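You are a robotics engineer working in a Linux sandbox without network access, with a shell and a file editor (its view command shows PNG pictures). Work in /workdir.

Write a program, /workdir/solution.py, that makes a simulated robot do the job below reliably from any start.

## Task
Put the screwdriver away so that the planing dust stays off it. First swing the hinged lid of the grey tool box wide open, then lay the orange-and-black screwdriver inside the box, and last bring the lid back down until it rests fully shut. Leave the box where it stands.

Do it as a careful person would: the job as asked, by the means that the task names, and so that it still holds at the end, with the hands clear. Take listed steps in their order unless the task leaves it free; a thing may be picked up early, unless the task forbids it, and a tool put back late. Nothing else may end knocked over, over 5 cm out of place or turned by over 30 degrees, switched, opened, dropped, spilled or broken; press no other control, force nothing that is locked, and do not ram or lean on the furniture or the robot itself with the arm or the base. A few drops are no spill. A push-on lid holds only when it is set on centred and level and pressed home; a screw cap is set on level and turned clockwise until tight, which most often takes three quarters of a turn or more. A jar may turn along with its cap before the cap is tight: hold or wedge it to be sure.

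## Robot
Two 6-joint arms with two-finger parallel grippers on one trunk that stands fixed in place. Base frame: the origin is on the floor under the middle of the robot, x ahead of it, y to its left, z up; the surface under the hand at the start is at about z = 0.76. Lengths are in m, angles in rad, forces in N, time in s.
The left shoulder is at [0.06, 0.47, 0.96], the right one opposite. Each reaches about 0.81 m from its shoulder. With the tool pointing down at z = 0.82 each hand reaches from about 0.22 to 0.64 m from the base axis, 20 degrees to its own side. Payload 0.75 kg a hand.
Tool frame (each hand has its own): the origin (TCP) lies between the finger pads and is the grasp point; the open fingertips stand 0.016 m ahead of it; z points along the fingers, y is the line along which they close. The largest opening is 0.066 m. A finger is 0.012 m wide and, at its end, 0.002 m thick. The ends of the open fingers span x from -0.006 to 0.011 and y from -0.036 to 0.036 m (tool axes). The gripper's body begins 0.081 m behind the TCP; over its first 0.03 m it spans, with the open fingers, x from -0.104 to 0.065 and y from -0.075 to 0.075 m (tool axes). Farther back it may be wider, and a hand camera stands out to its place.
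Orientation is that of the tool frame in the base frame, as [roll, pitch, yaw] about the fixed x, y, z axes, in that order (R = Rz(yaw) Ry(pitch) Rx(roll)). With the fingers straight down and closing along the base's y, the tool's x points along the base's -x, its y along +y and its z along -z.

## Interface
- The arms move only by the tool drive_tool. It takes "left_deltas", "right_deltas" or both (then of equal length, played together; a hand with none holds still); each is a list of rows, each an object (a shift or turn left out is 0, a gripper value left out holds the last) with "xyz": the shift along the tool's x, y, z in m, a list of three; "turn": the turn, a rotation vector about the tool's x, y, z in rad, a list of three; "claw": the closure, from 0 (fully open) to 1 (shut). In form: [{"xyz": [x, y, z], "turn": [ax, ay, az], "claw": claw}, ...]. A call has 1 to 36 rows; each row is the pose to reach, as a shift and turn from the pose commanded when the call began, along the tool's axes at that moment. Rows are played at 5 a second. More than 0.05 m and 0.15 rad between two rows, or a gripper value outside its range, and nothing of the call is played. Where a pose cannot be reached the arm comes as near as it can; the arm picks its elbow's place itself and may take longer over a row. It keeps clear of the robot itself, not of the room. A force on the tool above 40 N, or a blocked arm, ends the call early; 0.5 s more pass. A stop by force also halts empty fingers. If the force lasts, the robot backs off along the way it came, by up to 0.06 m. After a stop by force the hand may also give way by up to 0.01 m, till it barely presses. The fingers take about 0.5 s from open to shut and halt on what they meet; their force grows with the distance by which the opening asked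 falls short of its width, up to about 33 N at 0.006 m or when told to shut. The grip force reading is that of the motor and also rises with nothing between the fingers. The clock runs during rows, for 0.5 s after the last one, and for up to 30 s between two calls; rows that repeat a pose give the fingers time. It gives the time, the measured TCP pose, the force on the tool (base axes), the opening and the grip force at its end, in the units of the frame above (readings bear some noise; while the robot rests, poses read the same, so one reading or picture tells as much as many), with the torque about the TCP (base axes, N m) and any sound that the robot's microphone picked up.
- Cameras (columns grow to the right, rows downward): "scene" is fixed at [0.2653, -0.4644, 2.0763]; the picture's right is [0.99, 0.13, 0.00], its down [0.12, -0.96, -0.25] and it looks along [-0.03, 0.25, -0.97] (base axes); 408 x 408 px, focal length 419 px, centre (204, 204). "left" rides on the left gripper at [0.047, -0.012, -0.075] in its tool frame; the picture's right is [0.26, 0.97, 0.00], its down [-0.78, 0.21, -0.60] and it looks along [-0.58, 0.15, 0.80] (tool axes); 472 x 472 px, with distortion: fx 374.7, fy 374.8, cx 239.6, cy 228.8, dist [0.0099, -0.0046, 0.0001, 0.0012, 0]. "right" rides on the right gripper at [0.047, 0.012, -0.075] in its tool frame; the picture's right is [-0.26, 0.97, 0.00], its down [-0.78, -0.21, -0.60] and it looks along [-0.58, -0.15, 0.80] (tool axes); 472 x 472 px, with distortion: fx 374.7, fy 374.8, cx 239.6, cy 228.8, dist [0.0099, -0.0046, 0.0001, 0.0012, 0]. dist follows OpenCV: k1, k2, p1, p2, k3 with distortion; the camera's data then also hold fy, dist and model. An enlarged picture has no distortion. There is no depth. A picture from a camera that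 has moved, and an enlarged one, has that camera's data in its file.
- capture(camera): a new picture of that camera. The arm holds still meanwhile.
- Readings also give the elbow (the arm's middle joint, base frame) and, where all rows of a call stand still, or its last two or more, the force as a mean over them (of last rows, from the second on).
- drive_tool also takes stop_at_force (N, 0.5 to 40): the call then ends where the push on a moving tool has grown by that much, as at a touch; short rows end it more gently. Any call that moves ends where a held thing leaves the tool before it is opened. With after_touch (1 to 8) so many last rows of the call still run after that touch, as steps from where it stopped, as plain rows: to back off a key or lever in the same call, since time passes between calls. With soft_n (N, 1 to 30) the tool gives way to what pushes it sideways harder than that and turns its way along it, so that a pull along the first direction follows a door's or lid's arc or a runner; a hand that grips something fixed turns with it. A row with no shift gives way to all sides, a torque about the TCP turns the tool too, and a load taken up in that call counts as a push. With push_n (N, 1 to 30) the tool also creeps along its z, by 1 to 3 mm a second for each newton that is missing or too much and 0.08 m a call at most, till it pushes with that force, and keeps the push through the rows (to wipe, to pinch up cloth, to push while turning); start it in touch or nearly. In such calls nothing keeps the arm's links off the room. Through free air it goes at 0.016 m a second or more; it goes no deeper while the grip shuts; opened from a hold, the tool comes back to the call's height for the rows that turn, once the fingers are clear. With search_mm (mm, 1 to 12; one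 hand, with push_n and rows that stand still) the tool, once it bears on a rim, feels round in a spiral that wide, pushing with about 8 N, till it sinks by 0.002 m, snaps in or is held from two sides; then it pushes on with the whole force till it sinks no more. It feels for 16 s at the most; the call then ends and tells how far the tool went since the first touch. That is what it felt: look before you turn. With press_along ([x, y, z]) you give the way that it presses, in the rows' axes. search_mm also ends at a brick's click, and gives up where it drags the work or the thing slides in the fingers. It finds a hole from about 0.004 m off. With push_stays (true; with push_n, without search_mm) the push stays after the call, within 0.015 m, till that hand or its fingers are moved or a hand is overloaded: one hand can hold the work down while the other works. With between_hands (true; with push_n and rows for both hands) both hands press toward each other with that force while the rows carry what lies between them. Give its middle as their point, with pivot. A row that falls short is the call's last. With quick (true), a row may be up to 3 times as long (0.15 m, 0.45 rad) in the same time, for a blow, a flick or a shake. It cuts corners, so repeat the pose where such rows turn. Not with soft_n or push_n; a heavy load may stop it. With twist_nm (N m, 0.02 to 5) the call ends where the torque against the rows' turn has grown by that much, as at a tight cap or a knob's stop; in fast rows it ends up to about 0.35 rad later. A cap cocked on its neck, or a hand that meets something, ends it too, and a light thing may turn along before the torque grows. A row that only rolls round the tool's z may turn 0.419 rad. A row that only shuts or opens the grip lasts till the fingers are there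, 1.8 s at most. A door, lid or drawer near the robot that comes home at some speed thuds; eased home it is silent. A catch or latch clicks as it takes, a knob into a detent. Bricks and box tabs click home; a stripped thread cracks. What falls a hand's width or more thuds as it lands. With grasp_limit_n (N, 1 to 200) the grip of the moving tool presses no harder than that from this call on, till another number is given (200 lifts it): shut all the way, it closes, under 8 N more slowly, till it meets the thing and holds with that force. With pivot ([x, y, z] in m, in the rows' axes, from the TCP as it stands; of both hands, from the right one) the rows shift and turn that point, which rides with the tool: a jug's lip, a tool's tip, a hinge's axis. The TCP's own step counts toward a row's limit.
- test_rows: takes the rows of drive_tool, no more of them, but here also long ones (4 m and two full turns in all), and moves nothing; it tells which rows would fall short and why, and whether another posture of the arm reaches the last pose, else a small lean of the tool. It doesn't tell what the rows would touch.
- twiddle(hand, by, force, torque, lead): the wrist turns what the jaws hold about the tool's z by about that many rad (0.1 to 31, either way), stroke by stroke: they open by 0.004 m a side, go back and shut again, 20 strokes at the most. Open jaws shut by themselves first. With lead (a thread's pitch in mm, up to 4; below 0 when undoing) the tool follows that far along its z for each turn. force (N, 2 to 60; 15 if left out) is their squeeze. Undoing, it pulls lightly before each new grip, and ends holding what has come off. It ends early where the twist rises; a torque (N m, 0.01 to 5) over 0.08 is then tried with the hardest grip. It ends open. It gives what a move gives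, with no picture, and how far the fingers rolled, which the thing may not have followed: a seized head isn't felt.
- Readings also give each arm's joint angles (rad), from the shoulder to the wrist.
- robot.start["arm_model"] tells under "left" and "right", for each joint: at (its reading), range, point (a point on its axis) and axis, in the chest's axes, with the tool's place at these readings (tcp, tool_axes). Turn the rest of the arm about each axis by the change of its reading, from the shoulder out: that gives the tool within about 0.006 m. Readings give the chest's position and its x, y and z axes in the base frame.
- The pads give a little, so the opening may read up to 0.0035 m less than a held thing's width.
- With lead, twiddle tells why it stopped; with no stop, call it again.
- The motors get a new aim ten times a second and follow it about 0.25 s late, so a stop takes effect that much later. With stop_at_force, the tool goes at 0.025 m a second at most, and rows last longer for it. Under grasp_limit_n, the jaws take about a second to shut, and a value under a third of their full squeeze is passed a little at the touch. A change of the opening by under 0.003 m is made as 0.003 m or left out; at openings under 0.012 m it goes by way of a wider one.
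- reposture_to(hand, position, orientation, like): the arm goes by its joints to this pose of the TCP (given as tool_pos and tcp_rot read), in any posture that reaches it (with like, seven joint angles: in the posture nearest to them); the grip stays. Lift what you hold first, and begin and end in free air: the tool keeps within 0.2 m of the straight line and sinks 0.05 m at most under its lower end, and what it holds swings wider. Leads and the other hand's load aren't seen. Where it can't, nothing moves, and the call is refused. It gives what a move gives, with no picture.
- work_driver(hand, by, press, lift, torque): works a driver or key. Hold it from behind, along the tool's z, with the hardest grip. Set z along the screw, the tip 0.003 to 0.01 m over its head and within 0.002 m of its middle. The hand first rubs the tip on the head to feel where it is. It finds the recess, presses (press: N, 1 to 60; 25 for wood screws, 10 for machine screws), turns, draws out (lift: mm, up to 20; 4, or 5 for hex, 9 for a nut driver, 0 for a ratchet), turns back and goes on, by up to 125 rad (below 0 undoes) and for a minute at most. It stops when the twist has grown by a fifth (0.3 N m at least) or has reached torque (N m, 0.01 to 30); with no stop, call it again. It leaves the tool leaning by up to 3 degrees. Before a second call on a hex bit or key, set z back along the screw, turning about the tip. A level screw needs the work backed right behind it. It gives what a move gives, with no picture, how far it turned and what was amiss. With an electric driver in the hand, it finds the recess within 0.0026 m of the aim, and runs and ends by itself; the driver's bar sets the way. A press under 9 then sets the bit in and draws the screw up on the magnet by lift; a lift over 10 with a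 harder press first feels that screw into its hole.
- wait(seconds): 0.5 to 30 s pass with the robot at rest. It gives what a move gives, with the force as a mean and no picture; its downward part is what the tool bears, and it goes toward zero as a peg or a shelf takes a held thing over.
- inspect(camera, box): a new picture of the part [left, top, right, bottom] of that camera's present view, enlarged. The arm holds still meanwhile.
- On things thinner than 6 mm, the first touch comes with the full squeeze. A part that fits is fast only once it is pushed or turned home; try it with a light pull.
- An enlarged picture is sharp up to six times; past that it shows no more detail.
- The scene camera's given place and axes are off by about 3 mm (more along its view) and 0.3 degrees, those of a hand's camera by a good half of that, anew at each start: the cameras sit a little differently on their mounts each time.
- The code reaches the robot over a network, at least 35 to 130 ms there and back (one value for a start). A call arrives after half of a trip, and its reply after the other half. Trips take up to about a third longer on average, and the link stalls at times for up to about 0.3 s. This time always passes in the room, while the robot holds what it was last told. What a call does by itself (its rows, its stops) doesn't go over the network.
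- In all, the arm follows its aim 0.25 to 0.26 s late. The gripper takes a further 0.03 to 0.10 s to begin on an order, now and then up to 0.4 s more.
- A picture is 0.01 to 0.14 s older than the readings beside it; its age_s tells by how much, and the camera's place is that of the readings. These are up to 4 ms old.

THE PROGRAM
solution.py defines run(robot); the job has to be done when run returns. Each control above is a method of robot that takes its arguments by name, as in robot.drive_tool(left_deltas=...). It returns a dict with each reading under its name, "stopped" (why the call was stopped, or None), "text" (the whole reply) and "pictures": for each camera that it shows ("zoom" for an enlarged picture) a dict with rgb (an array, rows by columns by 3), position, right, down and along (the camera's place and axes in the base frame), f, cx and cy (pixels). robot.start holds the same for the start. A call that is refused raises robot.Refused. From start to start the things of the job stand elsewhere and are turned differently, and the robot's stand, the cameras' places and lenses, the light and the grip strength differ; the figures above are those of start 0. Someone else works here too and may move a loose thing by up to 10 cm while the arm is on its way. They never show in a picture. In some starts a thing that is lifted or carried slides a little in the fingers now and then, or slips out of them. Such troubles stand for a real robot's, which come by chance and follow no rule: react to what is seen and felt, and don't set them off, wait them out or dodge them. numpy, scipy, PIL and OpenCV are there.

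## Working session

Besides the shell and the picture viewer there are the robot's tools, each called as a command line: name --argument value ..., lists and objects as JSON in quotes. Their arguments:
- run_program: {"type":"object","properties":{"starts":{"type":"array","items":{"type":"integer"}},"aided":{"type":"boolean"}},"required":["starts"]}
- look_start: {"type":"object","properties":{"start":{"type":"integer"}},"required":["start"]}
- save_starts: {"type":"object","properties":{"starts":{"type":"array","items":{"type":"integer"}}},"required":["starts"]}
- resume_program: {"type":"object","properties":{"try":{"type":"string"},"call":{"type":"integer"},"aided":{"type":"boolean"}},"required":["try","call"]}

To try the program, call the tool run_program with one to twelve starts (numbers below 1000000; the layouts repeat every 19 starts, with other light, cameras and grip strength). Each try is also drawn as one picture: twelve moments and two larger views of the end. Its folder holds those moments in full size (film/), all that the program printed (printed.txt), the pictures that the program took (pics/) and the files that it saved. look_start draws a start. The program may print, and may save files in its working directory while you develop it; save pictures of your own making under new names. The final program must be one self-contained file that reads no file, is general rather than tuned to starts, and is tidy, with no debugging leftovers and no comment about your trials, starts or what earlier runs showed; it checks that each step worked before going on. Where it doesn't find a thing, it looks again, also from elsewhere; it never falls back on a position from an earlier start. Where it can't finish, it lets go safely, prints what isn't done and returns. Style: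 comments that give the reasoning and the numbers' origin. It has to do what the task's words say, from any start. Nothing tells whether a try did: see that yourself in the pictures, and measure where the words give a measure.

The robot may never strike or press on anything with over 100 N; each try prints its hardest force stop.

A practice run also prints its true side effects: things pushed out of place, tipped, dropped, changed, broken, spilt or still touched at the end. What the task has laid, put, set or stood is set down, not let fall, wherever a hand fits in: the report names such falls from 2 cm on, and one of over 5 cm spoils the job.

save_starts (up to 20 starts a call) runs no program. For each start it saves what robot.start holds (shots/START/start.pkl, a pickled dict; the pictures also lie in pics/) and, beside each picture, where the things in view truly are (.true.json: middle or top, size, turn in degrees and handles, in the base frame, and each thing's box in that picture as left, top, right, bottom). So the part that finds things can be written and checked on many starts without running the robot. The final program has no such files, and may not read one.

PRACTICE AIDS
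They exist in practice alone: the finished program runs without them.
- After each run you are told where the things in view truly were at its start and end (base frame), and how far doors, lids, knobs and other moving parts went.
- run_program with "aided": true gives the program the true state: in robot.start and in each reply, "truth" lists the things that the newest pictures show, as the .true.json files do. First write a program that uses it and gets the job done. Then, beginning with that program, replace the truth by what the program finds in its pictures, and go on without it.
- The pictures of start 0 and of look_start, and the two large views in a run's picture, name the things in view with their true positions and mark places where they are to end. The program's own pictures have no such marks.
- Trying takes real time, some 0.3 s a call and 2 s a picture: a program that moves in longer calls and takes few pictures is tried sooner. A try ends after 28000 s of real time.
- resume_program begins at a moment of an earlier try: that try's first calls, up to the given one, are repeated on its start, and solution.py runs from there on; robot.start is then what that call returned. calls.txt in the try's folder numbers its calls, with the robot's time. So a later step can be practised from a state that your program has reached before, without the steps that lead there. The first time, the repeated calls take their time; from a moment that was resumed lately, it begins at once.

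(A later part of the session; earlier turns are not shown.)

```bash
cd /workdir && ls && cat mk.sh && wc -l src/*.py && cat src/a_head.py src/b_arm.py
```

```text
__pycache__
ba.py
ba2.py
ba2m.pkl
ba2x.pkl
ba3.py
data.py
dev.py
exp1.py
exp10.py
exp11.py
exp12.py
exp13.py
exp14.py
exp15.py
exp16.py
exp17.py
exp18.py
exp19.py
exp2.py
exp20.py
exp21.py
exp22.py
exp23.py
exp24.py
exp3.py
exp4.py
exp5.py
exp6.py
exp7.py
exp8.py
exp9.py
hand.py
layouts.pkl
lib.py
lib2.py
mk.sh
model.pkl
mont.py
pics
runs
shots
solution.py
src
start0
t1.py
t1x.pkl
torq.py
view
vis0.py
vis1.py
visx.py
#!/bin/sh
cd /workdir; cat src/a_head.py src/b_arm.py src/c_box.py src/d_driver.py src/e_job.py $( [ "$1" = final ] || echo src/z_dev.py ) > solution.py; python3 -m py_compile solution.py
   60 src/a_head.py
  192 src/b_arm.py
  262 src/c_box.py
   80 src/d_driver.py
  478 src/e_job.py
   58 src/z_dev.py
 1130 total
"""Put the screwdriver away: open the tool box, lay the screwdriver in it, shut the lid."""
import warnings

import cv2
import numpy as np
from scipy import ndimage, optimize
from scipy.spatial.transform import Rotation

UP = np.array([0.0, 0.0, 1.0])
TABLE_Z = 0.76


class Unfinished(Exception):
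    """A step could not be done; the message says which."""


# ---------------------------------------------------------------- geometry

def vec(*parts):
    return np.array(parts, float)


def unit(v):
    return v / np.linalg.norm(v, axis=-1, keepdims=True)


def turn(rotvec):
    return Rotation.from_rotvec(rotvec).as_matrix()


def rotvec(matrix):
    return Rotation.from_matrix(matrix).as_rotvec()


def about_x(degrees):
    return turn([np.radians(degrees), 0, 0])


def about_y(degrees):
    return turn([0, np.radians(degrees), 0])


def about_z(degrees):
    return turn([0, 0, np.radians(degrees)])


def heading(v):
    return np.degrees(np.arctan2(v[1], v[0]))


def side_on(yaw, pitch):
    """Tool axes with the fingers pointing at `yaw`, `pitch` degrees under the level, and one jaw
    above the other. The camera is then on the fingers' left."""
    return about_z(yaw) @ about_y(pitch) @ np.array([[0, 0, 1.0], [1, 0, 0], [0, 1, 0]])


def top_down(yaw):
    """Tool axes with the fingers straight down and the camera looking toward `yaw` degrees."""
    return about_z(yaw) @ np.diag([-1.0, 1.0, -1.0])


# ---------------------------------------------------------------- arms

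TIP = 0.016        # fingertips ahead of the TCP
JAW = 0.033        # each open jaw beside the tool's axis
OPEN, SHUT = 0.0, 1.0


class Kinematics:
    """One arm from robot.start["arm_model"]; the third of its seven joints is a stand-in."""
    JOINTS = [0, 1, 3, 4, 5, 6]

    def __init__(self, model, chest):
        self.home = np.array(model["at"])[self.JOINTS]
        self.low, self.high = np.array(model["range"])[self.JOINTS].T
        self.points = np.array(model["point"])[self.JOINTS] + chest
        self.axes = unit(np.array(model["axis"])[self.JOINTS])
        self.tcp = np.array(model["tcp"]) + chest
        self.tool = Rotation.from_matrix(np.array(model["tool_axes"]).T).as_matrix()

    def forward(self, angles):
        """TCP, tool axes and the 6 x 6 Jacobian at these joint angles."""
        rot, shift, points, axes = np.eye(3), np.zeros(3), [], []
        for point, axis, angle in zip(self.points, self.axes, angles - self.home):
            points.append(rot @ point + shift)
            axes.append(rot @ axis)
            step = turn(axis * angle)
            shift, rot = shift + rot @ (point - step @ point), rot @ step
        tcp = rot @ self.tcp + shift
        return tcp, rot @ self.tool, np.c_[np.cross(axes, tcp - np.array(points)), axes].T

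    def inverse(self, pos, rot, seed):
        """The joint angles next to `seed` that come nearest to the pose, and the miss in m."""
        angles, weight = np.array(seed, float), vec(1, 1, 1, 0.3, 0.3, 0.3)
        for _ in range(80):
            tcp, axes, jacobian = self.forward(angles)
            miss = np.r_[pos - tcp, rotvec(rot @ axes.T)] * weight
            if np.linalg.norm(miss) < 1e-4:
                break
            jacobian = jacobian * weight[:, None]
            step = jacobian.T @ np.linalg.solve(jacobian @ jacobian.T + 1e-4 * np.eye(6), miss)
            angles = np.clip(angles + step / max(1, np.abs(step).max() / 0.4), self.low, self.high)
        return angles, np.linalg.norm(miss)


class Rig:
    """The robot with its latest readings, its two hands and the place of the box."""

    def __init__(self, robot):
        self.robot = robot
        self.readings = dict(robot.start)
        self.left, self.right = Hand(self, "left"), Hand(self, "right")
        self.box_pos = self.box_rot = None

    def call(self, control, **arguments):
        reply = getattr(self.robot, control)(**arguments)
        self.readings.update(reply)
        return reply

    def photo(self, camera):
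        return Photo(self.call("capture", camera=camera)["pictures"][camera])

    def drive(self, goals, step=0.03, claw=None, hold=0, **options):
        """Take the commanded pose of each hand in `goals` straight to its (pos, rot), at most
        `step` m and 0.12 rad a row. True if all rows were played."""
        begin = {hand: (hand.aim_pos, hand.aim_rot) for hand in goals}
        moves = {hand: (pos - hand.aim_pos, rotvec(hand.aim_rot.T @ rot))
                 for hand, (pos, rot) in goals.items()}
        count = max(int(max(np.linalg.norm(shift) / step, np.linalg.norm(spin) / 0.12)) + 1
                    for shift, spin in moves.values())
        shares = np.minimum(np.arange(1, count + hold + 1) / count, 1)
        for first in range(0, len(shares), 36):
            deltas = {}
            for hand, (shift, spin) in moves.items():
                rows = deltas[hand.side + "_deltas"] = []
                for share in shares[first:first + 36]:
                    pos, rot = begin[hand][0] + shift * share, begin[hand][1] @ turn(spin * share)
                    rows.append({"xyz": (hand.aim_rot.T @ (pos - hand.aim_pos)).tolist(),
                                 "turn": rotvec(hand.aim_rot.T @ rot).tolist()})
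                    if claw is not None:
                        rows[-1]["claw"] = float(claw)
                hand.aim_pos, hand.aim_rot = pos, rot
            reply = self.call("drive_tool", **deltas, **options)
            if reply["stopped"] or "out of reach" in reply["text"]:
                # The robot then takes the measured pose for the commanded one.
                for hand in goals:
                    hand.aim_pos, hand.aim_rot = hand.read_pos, hand.read_rot
                return False
        return True


class Hand:
    """One hand. Three poses differ on these soft arms: the commanded one (aim), the one that the
    motors read, and the true one. The last is the reading plus an error that the hand's camera
    measures, and that holds for a few centimetres around the place where it was measured."""

    def __init__(self, rig, side):
        self.rig, self.side = rig, side
        start = rig.robot.start
        self.kinematics = Kinematics(start["arm_model"][side], np.array(start["chest position"]))
        self.aim_pos, self.aim_rot = self.read_pos, self.read_rot
        self.outward = 1 if side == "left" else -1    # the sign of y on its own side
        self.parked = False
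        self.forget()

    def forget(self):
        self.error_pos, self.error_rot = np.zeros(3), np.eye(3)

    def reading(self, name):
        return self.rig.readings[f"{self.side}_{name}"]

    @property
    def read_pos(self):
        return np.array(self.reading("tool_pos"))

    @property
    def read_rot(self):
        return Rotation.from_euler("xyz", self.reading("tcp_rot")).as_matrix()

    @property
    def gap(self):
        return self.reading("finger_gap")

    @property
    def angles(self):
        return np.array(self.reading("joint angles"))[Kinematics.JOINTS]

    @property
    def pos(self):
        """The true TCP in the box frame."""
        return self.rig.box_rot.T @ (self.read_pos + self.error_pos - self.rig.box_pos)

    @property
    def rot(self):
        """The true tool axes in the box frame."""
        return self.rig.box_rot.T @ self.error_rot @ self.read_rot

    def as_read(self, pos, rot):
        """What the motors read when the hand is truly at this pose of the box frame."""
        rig = self.rig
        return rig.box_pos + rig.box_rot @ pos - self.error_pos, self.error_rot.T @ rig.box_rot @ rot

    def aim_for(self, pos, rot):
        """The command for a pose of the box frame, given that the arm trails as much as now."""
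        pos, rot = self.as_read(pos, rot)
        return self.aim_pos + pos - self.read_pos, rot @ self.read_rot.T @ self.aim_rot

    def aim_by(self, shift):
        return self.aim_pos + self.rig.box_rot @ vec(*shift), self.aim_rot

    def go(self, pos, rot, **options):
        return self.rig.drive({self: self.aim_for(pos, rot)}, **options)

    def shift(self, shift, **options):
        return self.rig.drive({self: self.aim_by(shift)}, **options)

    def reach(self, pos, rot, within=0.004, **options):
        """Go to a pose of the box frame and make up for what joint friction leaves undone."""
        for _ in range(4):
            if not self.go(pos, rot, **options):
                return False
            if np.linalg.norm(self.pos - pos) < within:
                break
        return True

    def grip(self, claw, force=200):
        return self.rig.drive({self: (self.aim_pos, self.aim_rot)}, claw=claw, hold=1,
                              grasp_limit_n=force)

    def swing_to(self, pos, rot):
        """Go by the joints, through free air, to a pose of the base frame: elbow up and wrist
        unflipped, as at the start."""
        shoulder = self.kinematics.points[1]
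        slew = np.radians(heading(pos - 0.2 * rot[:, 2] - shoulder)) * self.kinematics.axes[0, 2]
        fits = [self.kinematics.inverse(pos, rot, [slew, 0.1, 1.6, roll, 1.4, spin])
                for roll in (0, -1.2, 1.2) for spin in (0, -2, 2)]
        angles, _ = min(fits, key=lambda fit: 100 * fit[1] + (fit[0][4] < 0) + 0.1 * abs(fit[0][3]))
        with warnings.catch_warnings():
            warnings.simplefilter("ignore")    # a level tool is the Euler angles' singular case
            euler = Rotation.from_matrix(rot).as_euler("xyz")
        reply = self.rig.call("reposture_to", hand=self.side, position=pos.tolist(),
                              orientation=euler.tolist(), like=np.insert(angles, 2, 0).tolist())
        self.aim_pos, self.aim_rot = (self.read_pos, self.read_rot) if reply["stopped"] else (pos, rot)
        self.parked = False
        return not reply["stopped"]

    def park(self):
        """Out to the hand's own side, where the arm hides nothing from the scene camera."""
        if not self.parked:
            yaw, shoulder = 69 * self.outward, self.kinematics.points[1]
            self.parked = self.swing_to(shoulder + about_z(yaw) @ vec(0.24, 0, 0.2), top_down(yaw))
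```

```bash
cd /workdir && cat src/e_job.py
```

```text
# ---------------------------------------------------------------- looking

AJAR = 2.3           # degrees; the lid rests on its catch there
GOOD_SHARE = 0.45    # true fits find 0.55 to 0.8 of the edges


def locate_box(rig):
    """Find the box in the scene camera's picture, anywhere in front of the robot, and return the
    lid's angle. From above, a lid that is ajar looks shut."""
    middle = vec(0.37, 0.05, TABLE_Z)
    for _ in range(3):
        fit = BoxFit(rig.photo("scene"), middle, np.eye(3), np.zeros(3), vec(0.3, 0.3, 0.003, 0.002, 0.002, 1))
        places = [np.r_[-about_z(yaw) @ vec(x, y, 0), 0, 0, np.radians(yaw)]
                  for x in (-0.1, 0, 0.1) for y in np.linspace(-0.3, 0.3, 7) for yaw in range(-32, 33, 4)]
        _, share, state = max((fit.search([np.r_[place, lid] for place in places], np.r_[np.zeros(6), lid], 2)
                               for lid in (0, WIDE_OPEN)), key=lambda result: result[0])
        if share > GOOD_SHARE:
            rig.box_rot = about_z(-np.degrees(state[5]))
            rig.box_pos = middle - rig.box_rot @ vec(*state[:2], 0)
            return state[6]
        rig.left.park()
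        rig.right.park()
    raise Unfinished("the tool box was not found")


def sight(hand, guesses, wide):
    """Fit the box in a new picture of this hand's camera, from each of these believed states.
    `wide` is for a new posture, where the readings may be off by 30 mm and 8 degrees."""
    box_rot = hand.error_rot.T @ hand.rig.box_rot
    fit = BoxFit(hand.rig.photo(hand.side), hand.read_pos - box_rot @ hand.pos, box_rot, hand.pos,
                 np.repeat([0.012, 0.06] if wide else [0.0045, 0.03], 3), finger_mask(hand))
    if wide:
        tilts = (-6, -2, 2, 6)
        changes = np.array([np.r_[fit.axes[:, 2] * depth, fit.axes @ np.radians([nod, pan, roll]), 0]
                            for depth in (-0.014, 0, 0.014) for nod in tilts for pan in tilts
                            for roll in np.linspace(-10, 10, 9)])
        fits = [fit.search(guess + changes, guess, 3) for guess in guesses]
    else:
        fits = [fit.refine(guess, guess) for guess in guesses]
    _, share, state = max(fits, key=lambda result: result[0])
    return state if share > GOOD_SHARE else None


def look(hand, lids, wide=False):
    """Measure where the hand truly is and return the lid's angle, which is near one of `lids`."""
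    guesses = [np.r_[np.zeros(6), lid] for lid in lids]
    state = sight(hand, guesses, wide)
    if state is None:    # once more, from a little higher
        hand.shift([0, 0, 0.02] if wide else [0, 0, 0])
        state = sight(hand, guesses, True)
    if state is None:
        raise Unfinished(f"the {hand.side} camera did not find the tool box")
    box_rot = hand.rig.box_rot
    hand.error_pos = hand.error_pos + box_rot @ state[:3]
    hand.error_rot = box_rot @ turn(state[3:6]) @ box_rot.T @ hand.error_rot
    return state[6]


def come_to_see(hand, pos, rot, above, lids):
    """Take up a new posture from `above` it (the arm follows a descent closely, a rise not) and
    look."""
    hand.forget()
    if not (hand.swing_to(*hand.as_read(pos + above, rot)) and hand.go(pos, rot, claw=OPEN)):
        if np.linalg.norm(hand.pos - pos) > 0.04:
            raise Unfinished(f"the {hand.side} hand was stopped on its way to the tool box")
    return look(hand, lids, wide=True)


def withdraw(hand):
    """Let go, back off and park."""
    if hand.parked:
        return
    if hand.rig.box_pos is not None:
        if hand.rot[2, 2] > -0.8:    # a level hand may have its fingers under the lid
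            hand.shift(-0.06 * hand.rot[:, 2] * [1, 1, 0], step=0.015, claw=OPEN if hand.gap > 0.01 else None)
        hand.shift([0, 0, max(0.28 - hand.pos[2], 0)])
        if hand.rot[2, 2] < -0.8:    # and an upright one may be next to the open lid
            hand.shift([0, hand.outward * max(0.33 - hand.outward * hand.pos[1], 0), 0])
    hand.park()


# ---------------------------------------------------------------- the lid

# The catch holds more than the empty box weighs, so one hand pulls at the tab while the other keeps
# the body down. Neither can follow the lid's whole arc in a grip without dragging the box, so from
# 20 degrees on the lid rides on shut fingers, which reach in from both ends like rods.
PINCH_ROT = side_on(0, 11)    # the lower fingertip under the tab, the upper one on the flat top
PINCH_POS = vec(-0.1055, -0.018, 0.1197) - PINCH_ROT @ vec(0, -JAW, TIP)
PROP_ANGLE = 20


def end_rot(rig):
    """The right hand square to the box's end: its fingertips hold on the wall only within about 15
    degrees of that. On a box turned clockwise it splits the difference, to stay off the robot."""
    return side_on(90 - min(heading(rig.box_rot[:, 0]), 0) / 2, 8)


def under_lid(rig, degrees, out=0.0):
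    """The pose at which the right hand's shut fingers bear the lid's rim at this angle, or `out`
    of it along the fingers. They taper, and are 20 mm from their axis where the rim lies on them."""
    rot = side_on(np.interp(degrees, [20, 60], [heading(end_rot(rig)[:, 2]), 80]), 8)
    tip = vec(-0.06, -0.168, RIM_Z - np.interp(degrees, [30, 90], [0.02, 0.012]))
    return on_lid(tip, degrees) - rot[:, 2] * (TIP + out), rot


def behind_lid(degrees, out=0.0):
    """The same for the left hand's fingers, against the lid's top."""
    rot = side_on(-78, 8) @ about_z(180)
    return on_lid(vec(-0.055, 0.165, LID_Z + 0.014), degrees) - rot[:, 2] * (TIP + out), rot


def end_view(hand):
    """A pose, in the posture of the two above, from which the camera sees both box and lid."""
    rot = side_on(-90 * hand.outward, 12) @ about_z(90 + 90 * hand.outward)
    return vec(-0.085, 0.31 * hand.outward, 0.18), rot


def see_end(hand, lid):
    return come_to_see(hand, *end_view(hand), vec(0, 0.03 * hand.outward, 0.13), [lid])


def see_front(hand):
    return come_to_see(hand, PINCH_POS + [-0.07, 0, 0.04], PINCH_ROT, vec(-0.01, 0, 0.11), [0, AJAR])


def pinch_lid(left, lid):
    """The jaws clear the lid by only 4 mm a side, so the hand looks at every step."""
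    pos, rot = on_lid(PINCH_POS, lid), about_y(lid) @ PINCH_ROT
    for offset in ([-0.035, 0, 0.025], [-0.015, 0, 0.012]):
        left.go(pos + offset, rot, step=0.01)
        look(left, [lid])
    for _ in range(4):
        left.go(pos + [-0.014, 0, 0], rot, step=0.004)
        look(left, [lid])
        if left.pos[2] < pos[2] + 0.0015:
            break
    for _ in range(4):
        left.shift([pos[0] + 0.002 - left.pos[0], 0, 0], step=0.004)
        look(left, [lid])
        if left.pos[0] > pos[0] - 0.002:
            break
    left.grip(SHUT)
    if not 0.051 < left.gap < 0.063:    # 0.055 from tab to top, taken aslant
        raise Unfinished("the fingers did not get hold of the lid")


def pull_catch(rig, grip_pos, harder):
    """Pull the tab up step by step while the right fingertips press on the end wall and drag it
    down. Both arms give about 1 mm a newton, so the shifts are forces more than ways."""
    left, right = rig.left, rig.right
    at_ease, freed = left.aim_pos, False

    def both(up, squeeze, down):
        back = 0.5 * (grip_pos - left.pos) * [1, 1, 0]    # keeps the box where it stands
        return rig.drive({left: left.aim_by(back + [0, -squeeze, up]),
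                          right: right.aim_by(back + [0, squeeze, -down])}, step=0.003)

    right.shift([0, 0.007, 0], step=0.003)
    both(0.016, 0.011 + harder, 0.002)
    for pull in range(10):
        whole = both(0.008, 0.001, 0.002)
        if left.gap < 0.05:
            break
        if left.pos[2] > grip_pos[2] + 0.008:
            # Either the lid has come up or the whole box; the hand rides on the lid in both cases.
            state = sight(left, [np.r_[on_lid(grip_pos, lid) - left.pos, 0, 0, 0, lid]
                                 for lid in (0, 3, 5, 7, 9, 11, 13)], False)
            freed = state is not None and state[6] > AJAR
        if freed or not whole or left.pos[2] > grip_pos[2] + 0.03:
            break
    undo = rig.box_rot.T @ (at_ease - left.aim_pos) * [not freed, 1, not freed]
    rig.drive({left: left.aim_by(undo), right: right.aim_by([0, -0.025, 0])}, step=0.005)
    if not freed:
        raise Unfinished("the lid's catch did not give")


def lower_lid(rig, degrees):
    """Bring the lid down on the right hand's fingers, and let it slide off their taper."""
    right = rig.right
    for angle in np.linspace(degrees, 14, int((degrees - 14) / 8) + 2)[1:]:
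        right.go(*under_lid(rig, angle), step=0.008)
    rot = end_rot(rig)
    for out, height in ((0.005, 0.140), (0.015, 0.133), (0.025, 0.129), (0.035, 0.128), (0.06, 0.128)):
        right.go(vec(-0.06, -0.168, height) - rot[:, 2] * (TIP + out), rot, step=0.003)


def carry_lid(rig, angles):
    """Take the lid over its point of balance, near 68 degrees, between the fingers of both hands.
    They leave it 11 degrees of play, so that they never squeeze it."""
    for angle in angles:
        if not rig.drive({rig.right: rig.right.aim_for(*under_lid(rig, min(angle, 90))),
                          rig.left: rig.left.aim_for(*behind_lid(angle + 11))}, step=0.008):
            print("A hand fell short along the lid's arc.")


def open_lid(rig, attempt):
    left, right = rig.left, rig.right
    if locate_box(rig) > 90:
        return
    # The right fingertips go on the end wall, near its front and just under the rim.
    hold_rot = end_rot(rig)
    hold_pos = vec(-0.072, -HALF_LENGTH, 0.114) - hold_rot[:, 2] * TIP
    come_to_see(right, hold_pos + [0, -0.07, 0.03], hold_rot, vec(0, -0.01, 0.17), [0, AJAR])
    lid = AJAR if see_front(left) > AJAR / 2 else 0
    right.go(hold_pos + [0, -0.025, 0.01], hold_rot, step=0.01)
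    look(right, [lid])
    right.go(hold_pos + [0, -0.005, 0], hold_rot, step=0.005, claw=SHUT)
    pinch_lid(left, lid)
    grip_pos, grip_rot = on_lid(left.pos, -lid), about_y(-lid) @ left.rot
    if not lid:
        pull_catch(rig, grip_pos, 0.005 * attempt)

    right.reach(hold_pos + [0, -0.03, 0.035], hold_rot, within=0.008)
    for angle in (12, PROP_ANGLE):
        left.go(on_lid(grip_pos, angle), about_y(angle) @ grip_rot, step=0.008)
    left.reach(on_lid(grip_pos, PROP_ANGLE), about_y(PROP_ANGLE) @ grip_rot, within=0.008, step=0.008)
    if left.gap < 0.05:
        raise Unfinished("the lid slipped out of the fingers")
    right.reach(*under_lid(rig, PROP_ANGLE - 3, 0.05))
    right.go(*under_lid(rig, PROP_ANGLE - 3), step=0.01)
    right.reach(*under_lid(rig, PROP_ANGLE), step=0.005)
    left.grip(OPEN)
    left.shift(left.rot @ vec(0, -0.005, -0.03), step=0.006)
    left.shift([-0.04, 0, 0.03])
    left.shift([-0.02, 0.15, 0.06])
    try:
        if see_end(left, PROP_ANGLE) < PROP_ANGLE - 8:
            raise Unfinished("the lid does not lie on the right hand's fingers")
    except Unfinished:
        lower_lid(rig, PROP_ANGLE)
        raise

    left.go(*behind_lid(70, 0.1), claw=SHUT)
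    left.reach(*behind_lid(70))
    for angle in (28, 36, 44, 51, 58):
        right.go(*under_lid(rig, angle), step=0.008)
    carry_lid(rig, (66, 74, 82, 90, 98, 104))
    rig.drive({right: right.aim_for(*under_lid(rig, 90, 0.1)), left: left.aim_for(*behind_lid(115, 0.1))})
    left.go(*end_view(left), claw=OPEN)
    if look(left, [WIDE_OPEN], wide=True) < WIDE_OPEN - 10:
        raise Unfinished("the lid did not come wide open")


def press_home(left):
    """Press on the lid's front edge, harder and harder, until the catch clicks."""
    rot = side_on(0, 45)
    pos = vec(-0.08, 0.03, LID_Z) - rot[:, 2] * TIP
    left.reach(pos + [-0.04, 0, 0.05], rot, within=0.01, claw=SHUT)
    left.go(pos + [0, 0, 0.015], rot)
    for _ in range(8):
        if not left.shift([0, 0, -0.01], step=0.005) or "click" in left.rig.readings["text"]:
            break
    left.reach(pos + [0, 0, 0.04], rot, within=0.02)
    left.go(pos + [-0.06, 0, 0.04], rot, claw=OPEN)
    left.go(PINCH_POS + [-0.07, 0, 0.04], PINCH_ROT)


def shut_lid(rig, attempt):
    left, right = rig.left, rig.right
    if locate_box(rig) > 90:
        for hand in (left, right):
            see_end(hand, WIDE_OPEN)
        rig.drive({right: right.aim_for(*under_lid(rig, 88, 0.1)), left: left.aim_for(*behind_lid(115, 0.1))},
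                  claw=SHUT)
        left.reach(*behind_lid(115))
        right.reach(*under_lid(rig, 88))
        carry_lid(rig, (93, 85, 77, 69, 61, 53, 45))
        left.go(*behind_lid(62, 0.1))
        lower_lid(rig, 45)
        withdraw(right)
        left.go(*end_view(left), claw=OPEN)
        withdraw(left)
    if see_front(left) > AJAR / 2:
        press_home(left)
        if look(left, [0, AJAR], wide=True) > AJAR / 2:
            raise Unfinished("the lid's catch did not take")


# ---------------------------------------------------------------- the screwdriver

# The gripper's body, in tool axes.
GRIPPER = np.array([[x, y, z] for x in np.linspace(-0.104, 0.065, 7) for y in np.linspace(-0.075, 0.075, 5)
                    for z in (-0.081, -0.11, -0.14)])
GRIP_DEPTH = 0.007    # the handle's axis beyond the TCP; the fingertips then stay 6 mm over the table
LOOK_OFFSETS = vec(-0.05, 0, 0.11), vec(-0.04, 0, 0.055)    # in the handle's axes; both orange parts show


def clearance(pos, rot):
    """How far the gripper's body stays from the box and its open lid."""
    points = pos + GRIPPER @ rot.T
    return min(np.linalg.norm(np.maximum(np.abs(part - [0, 0, height]) - [HALF_WIDTH, HALF_LENGTH, half], 0),
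                              axis=1).min()
               for part, height, half in ((points, 0.062, 0.062), (on_lid(points, -WIDE_OPEN), 0.16, 0.04)))


def grasp_pose(middle, axes, lean, roll=0.0):
    """The hand over the handle, leaning toward its butt and rolled about it by so many degrees."""
    rot = axes @ about_x(roll) @ about_y(-lean) @ top_down(0)
    return middle - GRIP_DEPTH * rot[:, 2], rot


def stretch(rig):
    """From 0 for a box near the right shoulder to 1 for one at the end of the arm's reach."""
    spot = rig.box_pos + rig.box_rot @ vec(0, -0.1, 0)
    return np.interp(np.linalg.norm((spot - rig.right.kinematics.points[1])[:2]), [0.52, 0.6], [0, 1])


def laying_pose(rig, lean):
    """The screwdriver along the box's floor, tip to the left. The gripper's body dips under the
    rim, so it goes in the middle of the box's width and keeps off the end wall."""
    slope = np.radians(lean)
    room = 0.065 / np.cos(slope) + 0.1 * np.tan(slope) + 0.04 - 0.018 * stretch(rig)
    return grasp_pose(vec(0, room - HALF_LENGTH, FLOOR_Z + AXIS_Z), about_z(90), lean)


def in_box(middle):
    return abs(middle[0]) < HALF_WIDTH and abs(middle[1]) < HALF_LENGTH and middle[2] < RIM_Z / 2


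def screwdriver_from_above(rig):
    """The handle's middle and axes in the box frame by the scene camera, or None."""
    photo, level = rig.photo("scene"), TABLE_Z + AXIS_Z
    spots = {tuple(np.round(one[1] + other[1], 6) / 2) for one, other in orange_pairs(photo, level, 0.25)}
    for spot in sorted(spots, key=lambda spot: np.linalg.norm(spot - rig.box_pos))[:6]:
        local = (spot - photo.pos) @ photo.rot
        half = 0.13 * photo.focal[0] / local[2]
        middle = np.clip(photo.pixels(local), half, np.subtract(photo.rgb.shape[1::-1], half))
        reply = rig.call("inspect", camera="scene", box=np.r_[middle - half, middle + half].astype(int).tolist())
        found = fit_screwdriver(Photo(reply["pictures"]["zoom"]), level, 0.001)
        if found:
            return rig.box_rot.T @ (found[0] - rig.box_pos), rig.box_rot.T @ found[1]
    return None


def screwdriver_from_hand(hand):
    """The same by a hand's camera, as that hand must go to meet it."""
    found = fit_screwdriver(hand.rig.photo(hand.side), TABLE_Z + AXIS_Z - hand.error_pos[2], 0.015)
    if not found:
        return None
    to_box = hand.rig.box_rot.T @ hand.error_rot
    return hand.pos + to_box @ (found[0] - hand.read_pos), about_z(heading(to_box @ found[1][:, 0]))


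def wrist_yaw(rig, middle, axes):
    """The handle's heading in the box frame, counted so that the wrist, which turns 175 degrees
    either way from the arm's own heading, can follow. Beyond that the jaws turn the handle."""
    arm = heading(middle - rig.box_rot.T @ (rig.right.kinematics.points[1] - rig.box_pos))
    return arm + np.clip((heading(axes[:, 0]) - arm + 180) % 360 - 180, -168, 168)


def plan_grasp(rig, middle, axes):
    """The lean and roll that keep the gripper off the box. A far box asks for a lean, too."""
    def cost(tilt):
        pos, rot = grasp_pose(middle, axes, *tilt)
        room = min(clearance(pos + axes @ offset, rot) for offset in (np.zeros(3), *LOOK_OFFSETS))
        return 2000 * max(0.03 - room, 0) + abs(tilt[0] - 15 * stretch(rig)) + 1.2 * abs(tilt[1])

    return min(((lean, roll) for lean in range(-15, 19, 3) for roll in range(-15, 16, 3)), key=cost)


def holds_handle(hand):
    return 0.022 < hand.gap < 0.04    # the grip is 27 to 34 mm thick


def pick_screwdriver(rig, middle, axes):
    """Returns the hand's yaw and lean."""
    hand = rig.right
    hand.forget()
    yaw = wrist_yaw(rig, middle, axes)
    tilt = plan_grasp(rig, middle, about_z(yaw))
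    pos, rot = grasp_pose(middle, about_z(yaw), *tilt)
    hand.swing_to(*hand.as_read(pos + [0, 0, 0.22], rot))
    for offset in LOOK_OFFSETS:
        for _ in range(3):
            hand.go(pos + about_z(yaw) @ offset, rot, claw=OPEN)
            found = screwdriver_from_hand(hand)
            if not found or abs(wrist_yaw(rig, *found) - yaw) > 90:
                raise Unfinished("the screwdriver is not where it was seen")
            moved, middle = np.linalg.norm(found[0] - middle), found[0]
            yaw = wrist_yaw(rig, *found)
            if moved > 0.04:
                tilt = plan_grasp(rig, middle, about_z(yaw))
            pos, rot = grasp_pose(middle, about_z(yaw), *tilt)
            if moved < 0.02:
                break
    # Jaws at 54 mm leave 10 mm a side and keep off what lies beside the handle.
    hand.reach(pos - 0.035 * rot[:, 2], rot, within=0.003, claw=0.18)
    hand.go(pos, rot, step=0.008, stop_at_force=15)
    if hand.pos[2] > pos[2] + 0.003:
        hand.go(pos, rot, step=0.004, stop_at_force=15)
    if hand.pos[2] > pos[2] + 0.008:
        raise Unfinished("the fingers met something above the screwdriver")
    hand.grip(SHUT)
    if holds_handle(hand):
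        hand.shift([0, 0, 0.06], step=0.012)
    if not holds_handle(hand):
        raise Unfinished("the fingers did not get hold of the screwdriver")
    return yaw, tilt[0]


def set_down(hand, pos, rot):
    """Lower the screwdriver until it bears on what is under it, and open the jaws."""
    hand.reach(pos + [0, 0, 0.03], rot, within=0.006, step=0.015)
    hand.go(pos + [0, 0, 0.012], rot, step=0.006)
    for _ in range(8):
        height = hand.pos[2]
        if not hand.shift([0, 0, -0.005], step=0.003) or hand.pos[2] > height - 0.002:
            break
    hand.grip(0.2)


def lay_screwdriver(rig, yaw, lean):
    hand = rig.right
    pos, rot = laying_pose(rig, lean)
    # Turn beside the box, 4 cm over its rim, where the shaft sweeps clear of the lid and the robot.
    beside, above = vec(-0.04, -0.33, 0.185), pos * [1, 1, 0] + [0, 0, 0.185]
    first = yaw + np.clip(90 - yaw, -40, 40)
    route = [(hand.pos * [1, 1, 0] + [0, 0, 0.185], hand.rot)]
    route += [(beside, about_z(angle - 90) @ rot) for angle in np.linspace(first, 90, int(abs(90 - first) / 120) + 2)]
    for waypoint in route + [(above, rot)]:
        hand.go(*waypoint, step=0.025)
        if not holds_handle(hand):
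            raise Unfinished("the screwdriver slipped out of the fingers")
    hand.reach(above - [0, 0, 0.02], rot)
    set_down(hand, pos, rot)
    hand.go(pos + [0, 0, 0.11], rot, step=0.015)
    hand.go(pos + [0, -0.04, 0.14], rot, claw=OPEN)


def stow_screwdriver(rig, attempt):
    hand = rig.right
    if locate_box(rig) < 90:
        raise Unfinished("the lid did not stay open")
    # The handle will block the camera, so the hand's error over the box is measured beforehand.
    pos, rot = laying_pose(rig, 15 * stretch(rig))
    come_to_see(hand, vec(0, -0.2, 0.24), rot, vec(-0.02, -0.13, 0.06), [WIDE_OPEN])
    hand.go(pos + [0, -0.04, 0.17], rot)
    look(hand, [WIDE_OPEN])
    error = hand.error_pos, hand.error_rot
    withdraw(hand)
    found = screwdriver_from_above(rig)
    if not found:
        raise Unfinished("the screwdriver was not found")
    yaw, lean = pick_screwdriver(rig, *found)
    hand.error_pos, hand.error_rot = error
    lay_screwdriver(rig, yaw, lean)
    found = screwdriver_from_hand(hand)
    if not (found and in_box(found[0])):
        raise Unfinished("the screwdriver does not lie in the box")


# ---------------------------------------------------------------- the job

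ATTEMPTS = 3
STEPS = (("open the lid", open_lid), ("lay the screwdriver in the box", stow_screwdriver),
         ("shut the lid", shut_lid))


def run(robot):
    """Each step starts with a look at how things stand and ends with both hands parked, so a step
    that fails can simply be begun again."""
    rig = Rig(robot)
    for number, (name, step) in enumerate(STEPS):
        done = False
        for attempt in range(ATTEMPTS):
            try:
                step(rig, attempt)
                done = True
            except (Unfinished, robot.Refused) as trouble:
                print(f"Trying to {name}: {trouble}.")
            withdraw(rig.right)
            withdraw(rig.left)
            if done:
                break
        else:
            print("Not done:", "; ".join(name for name, _ in STEPS[number:]) + ".")
            return
    print("The screwdriver lies in the tool box and the lid is shut.")
```

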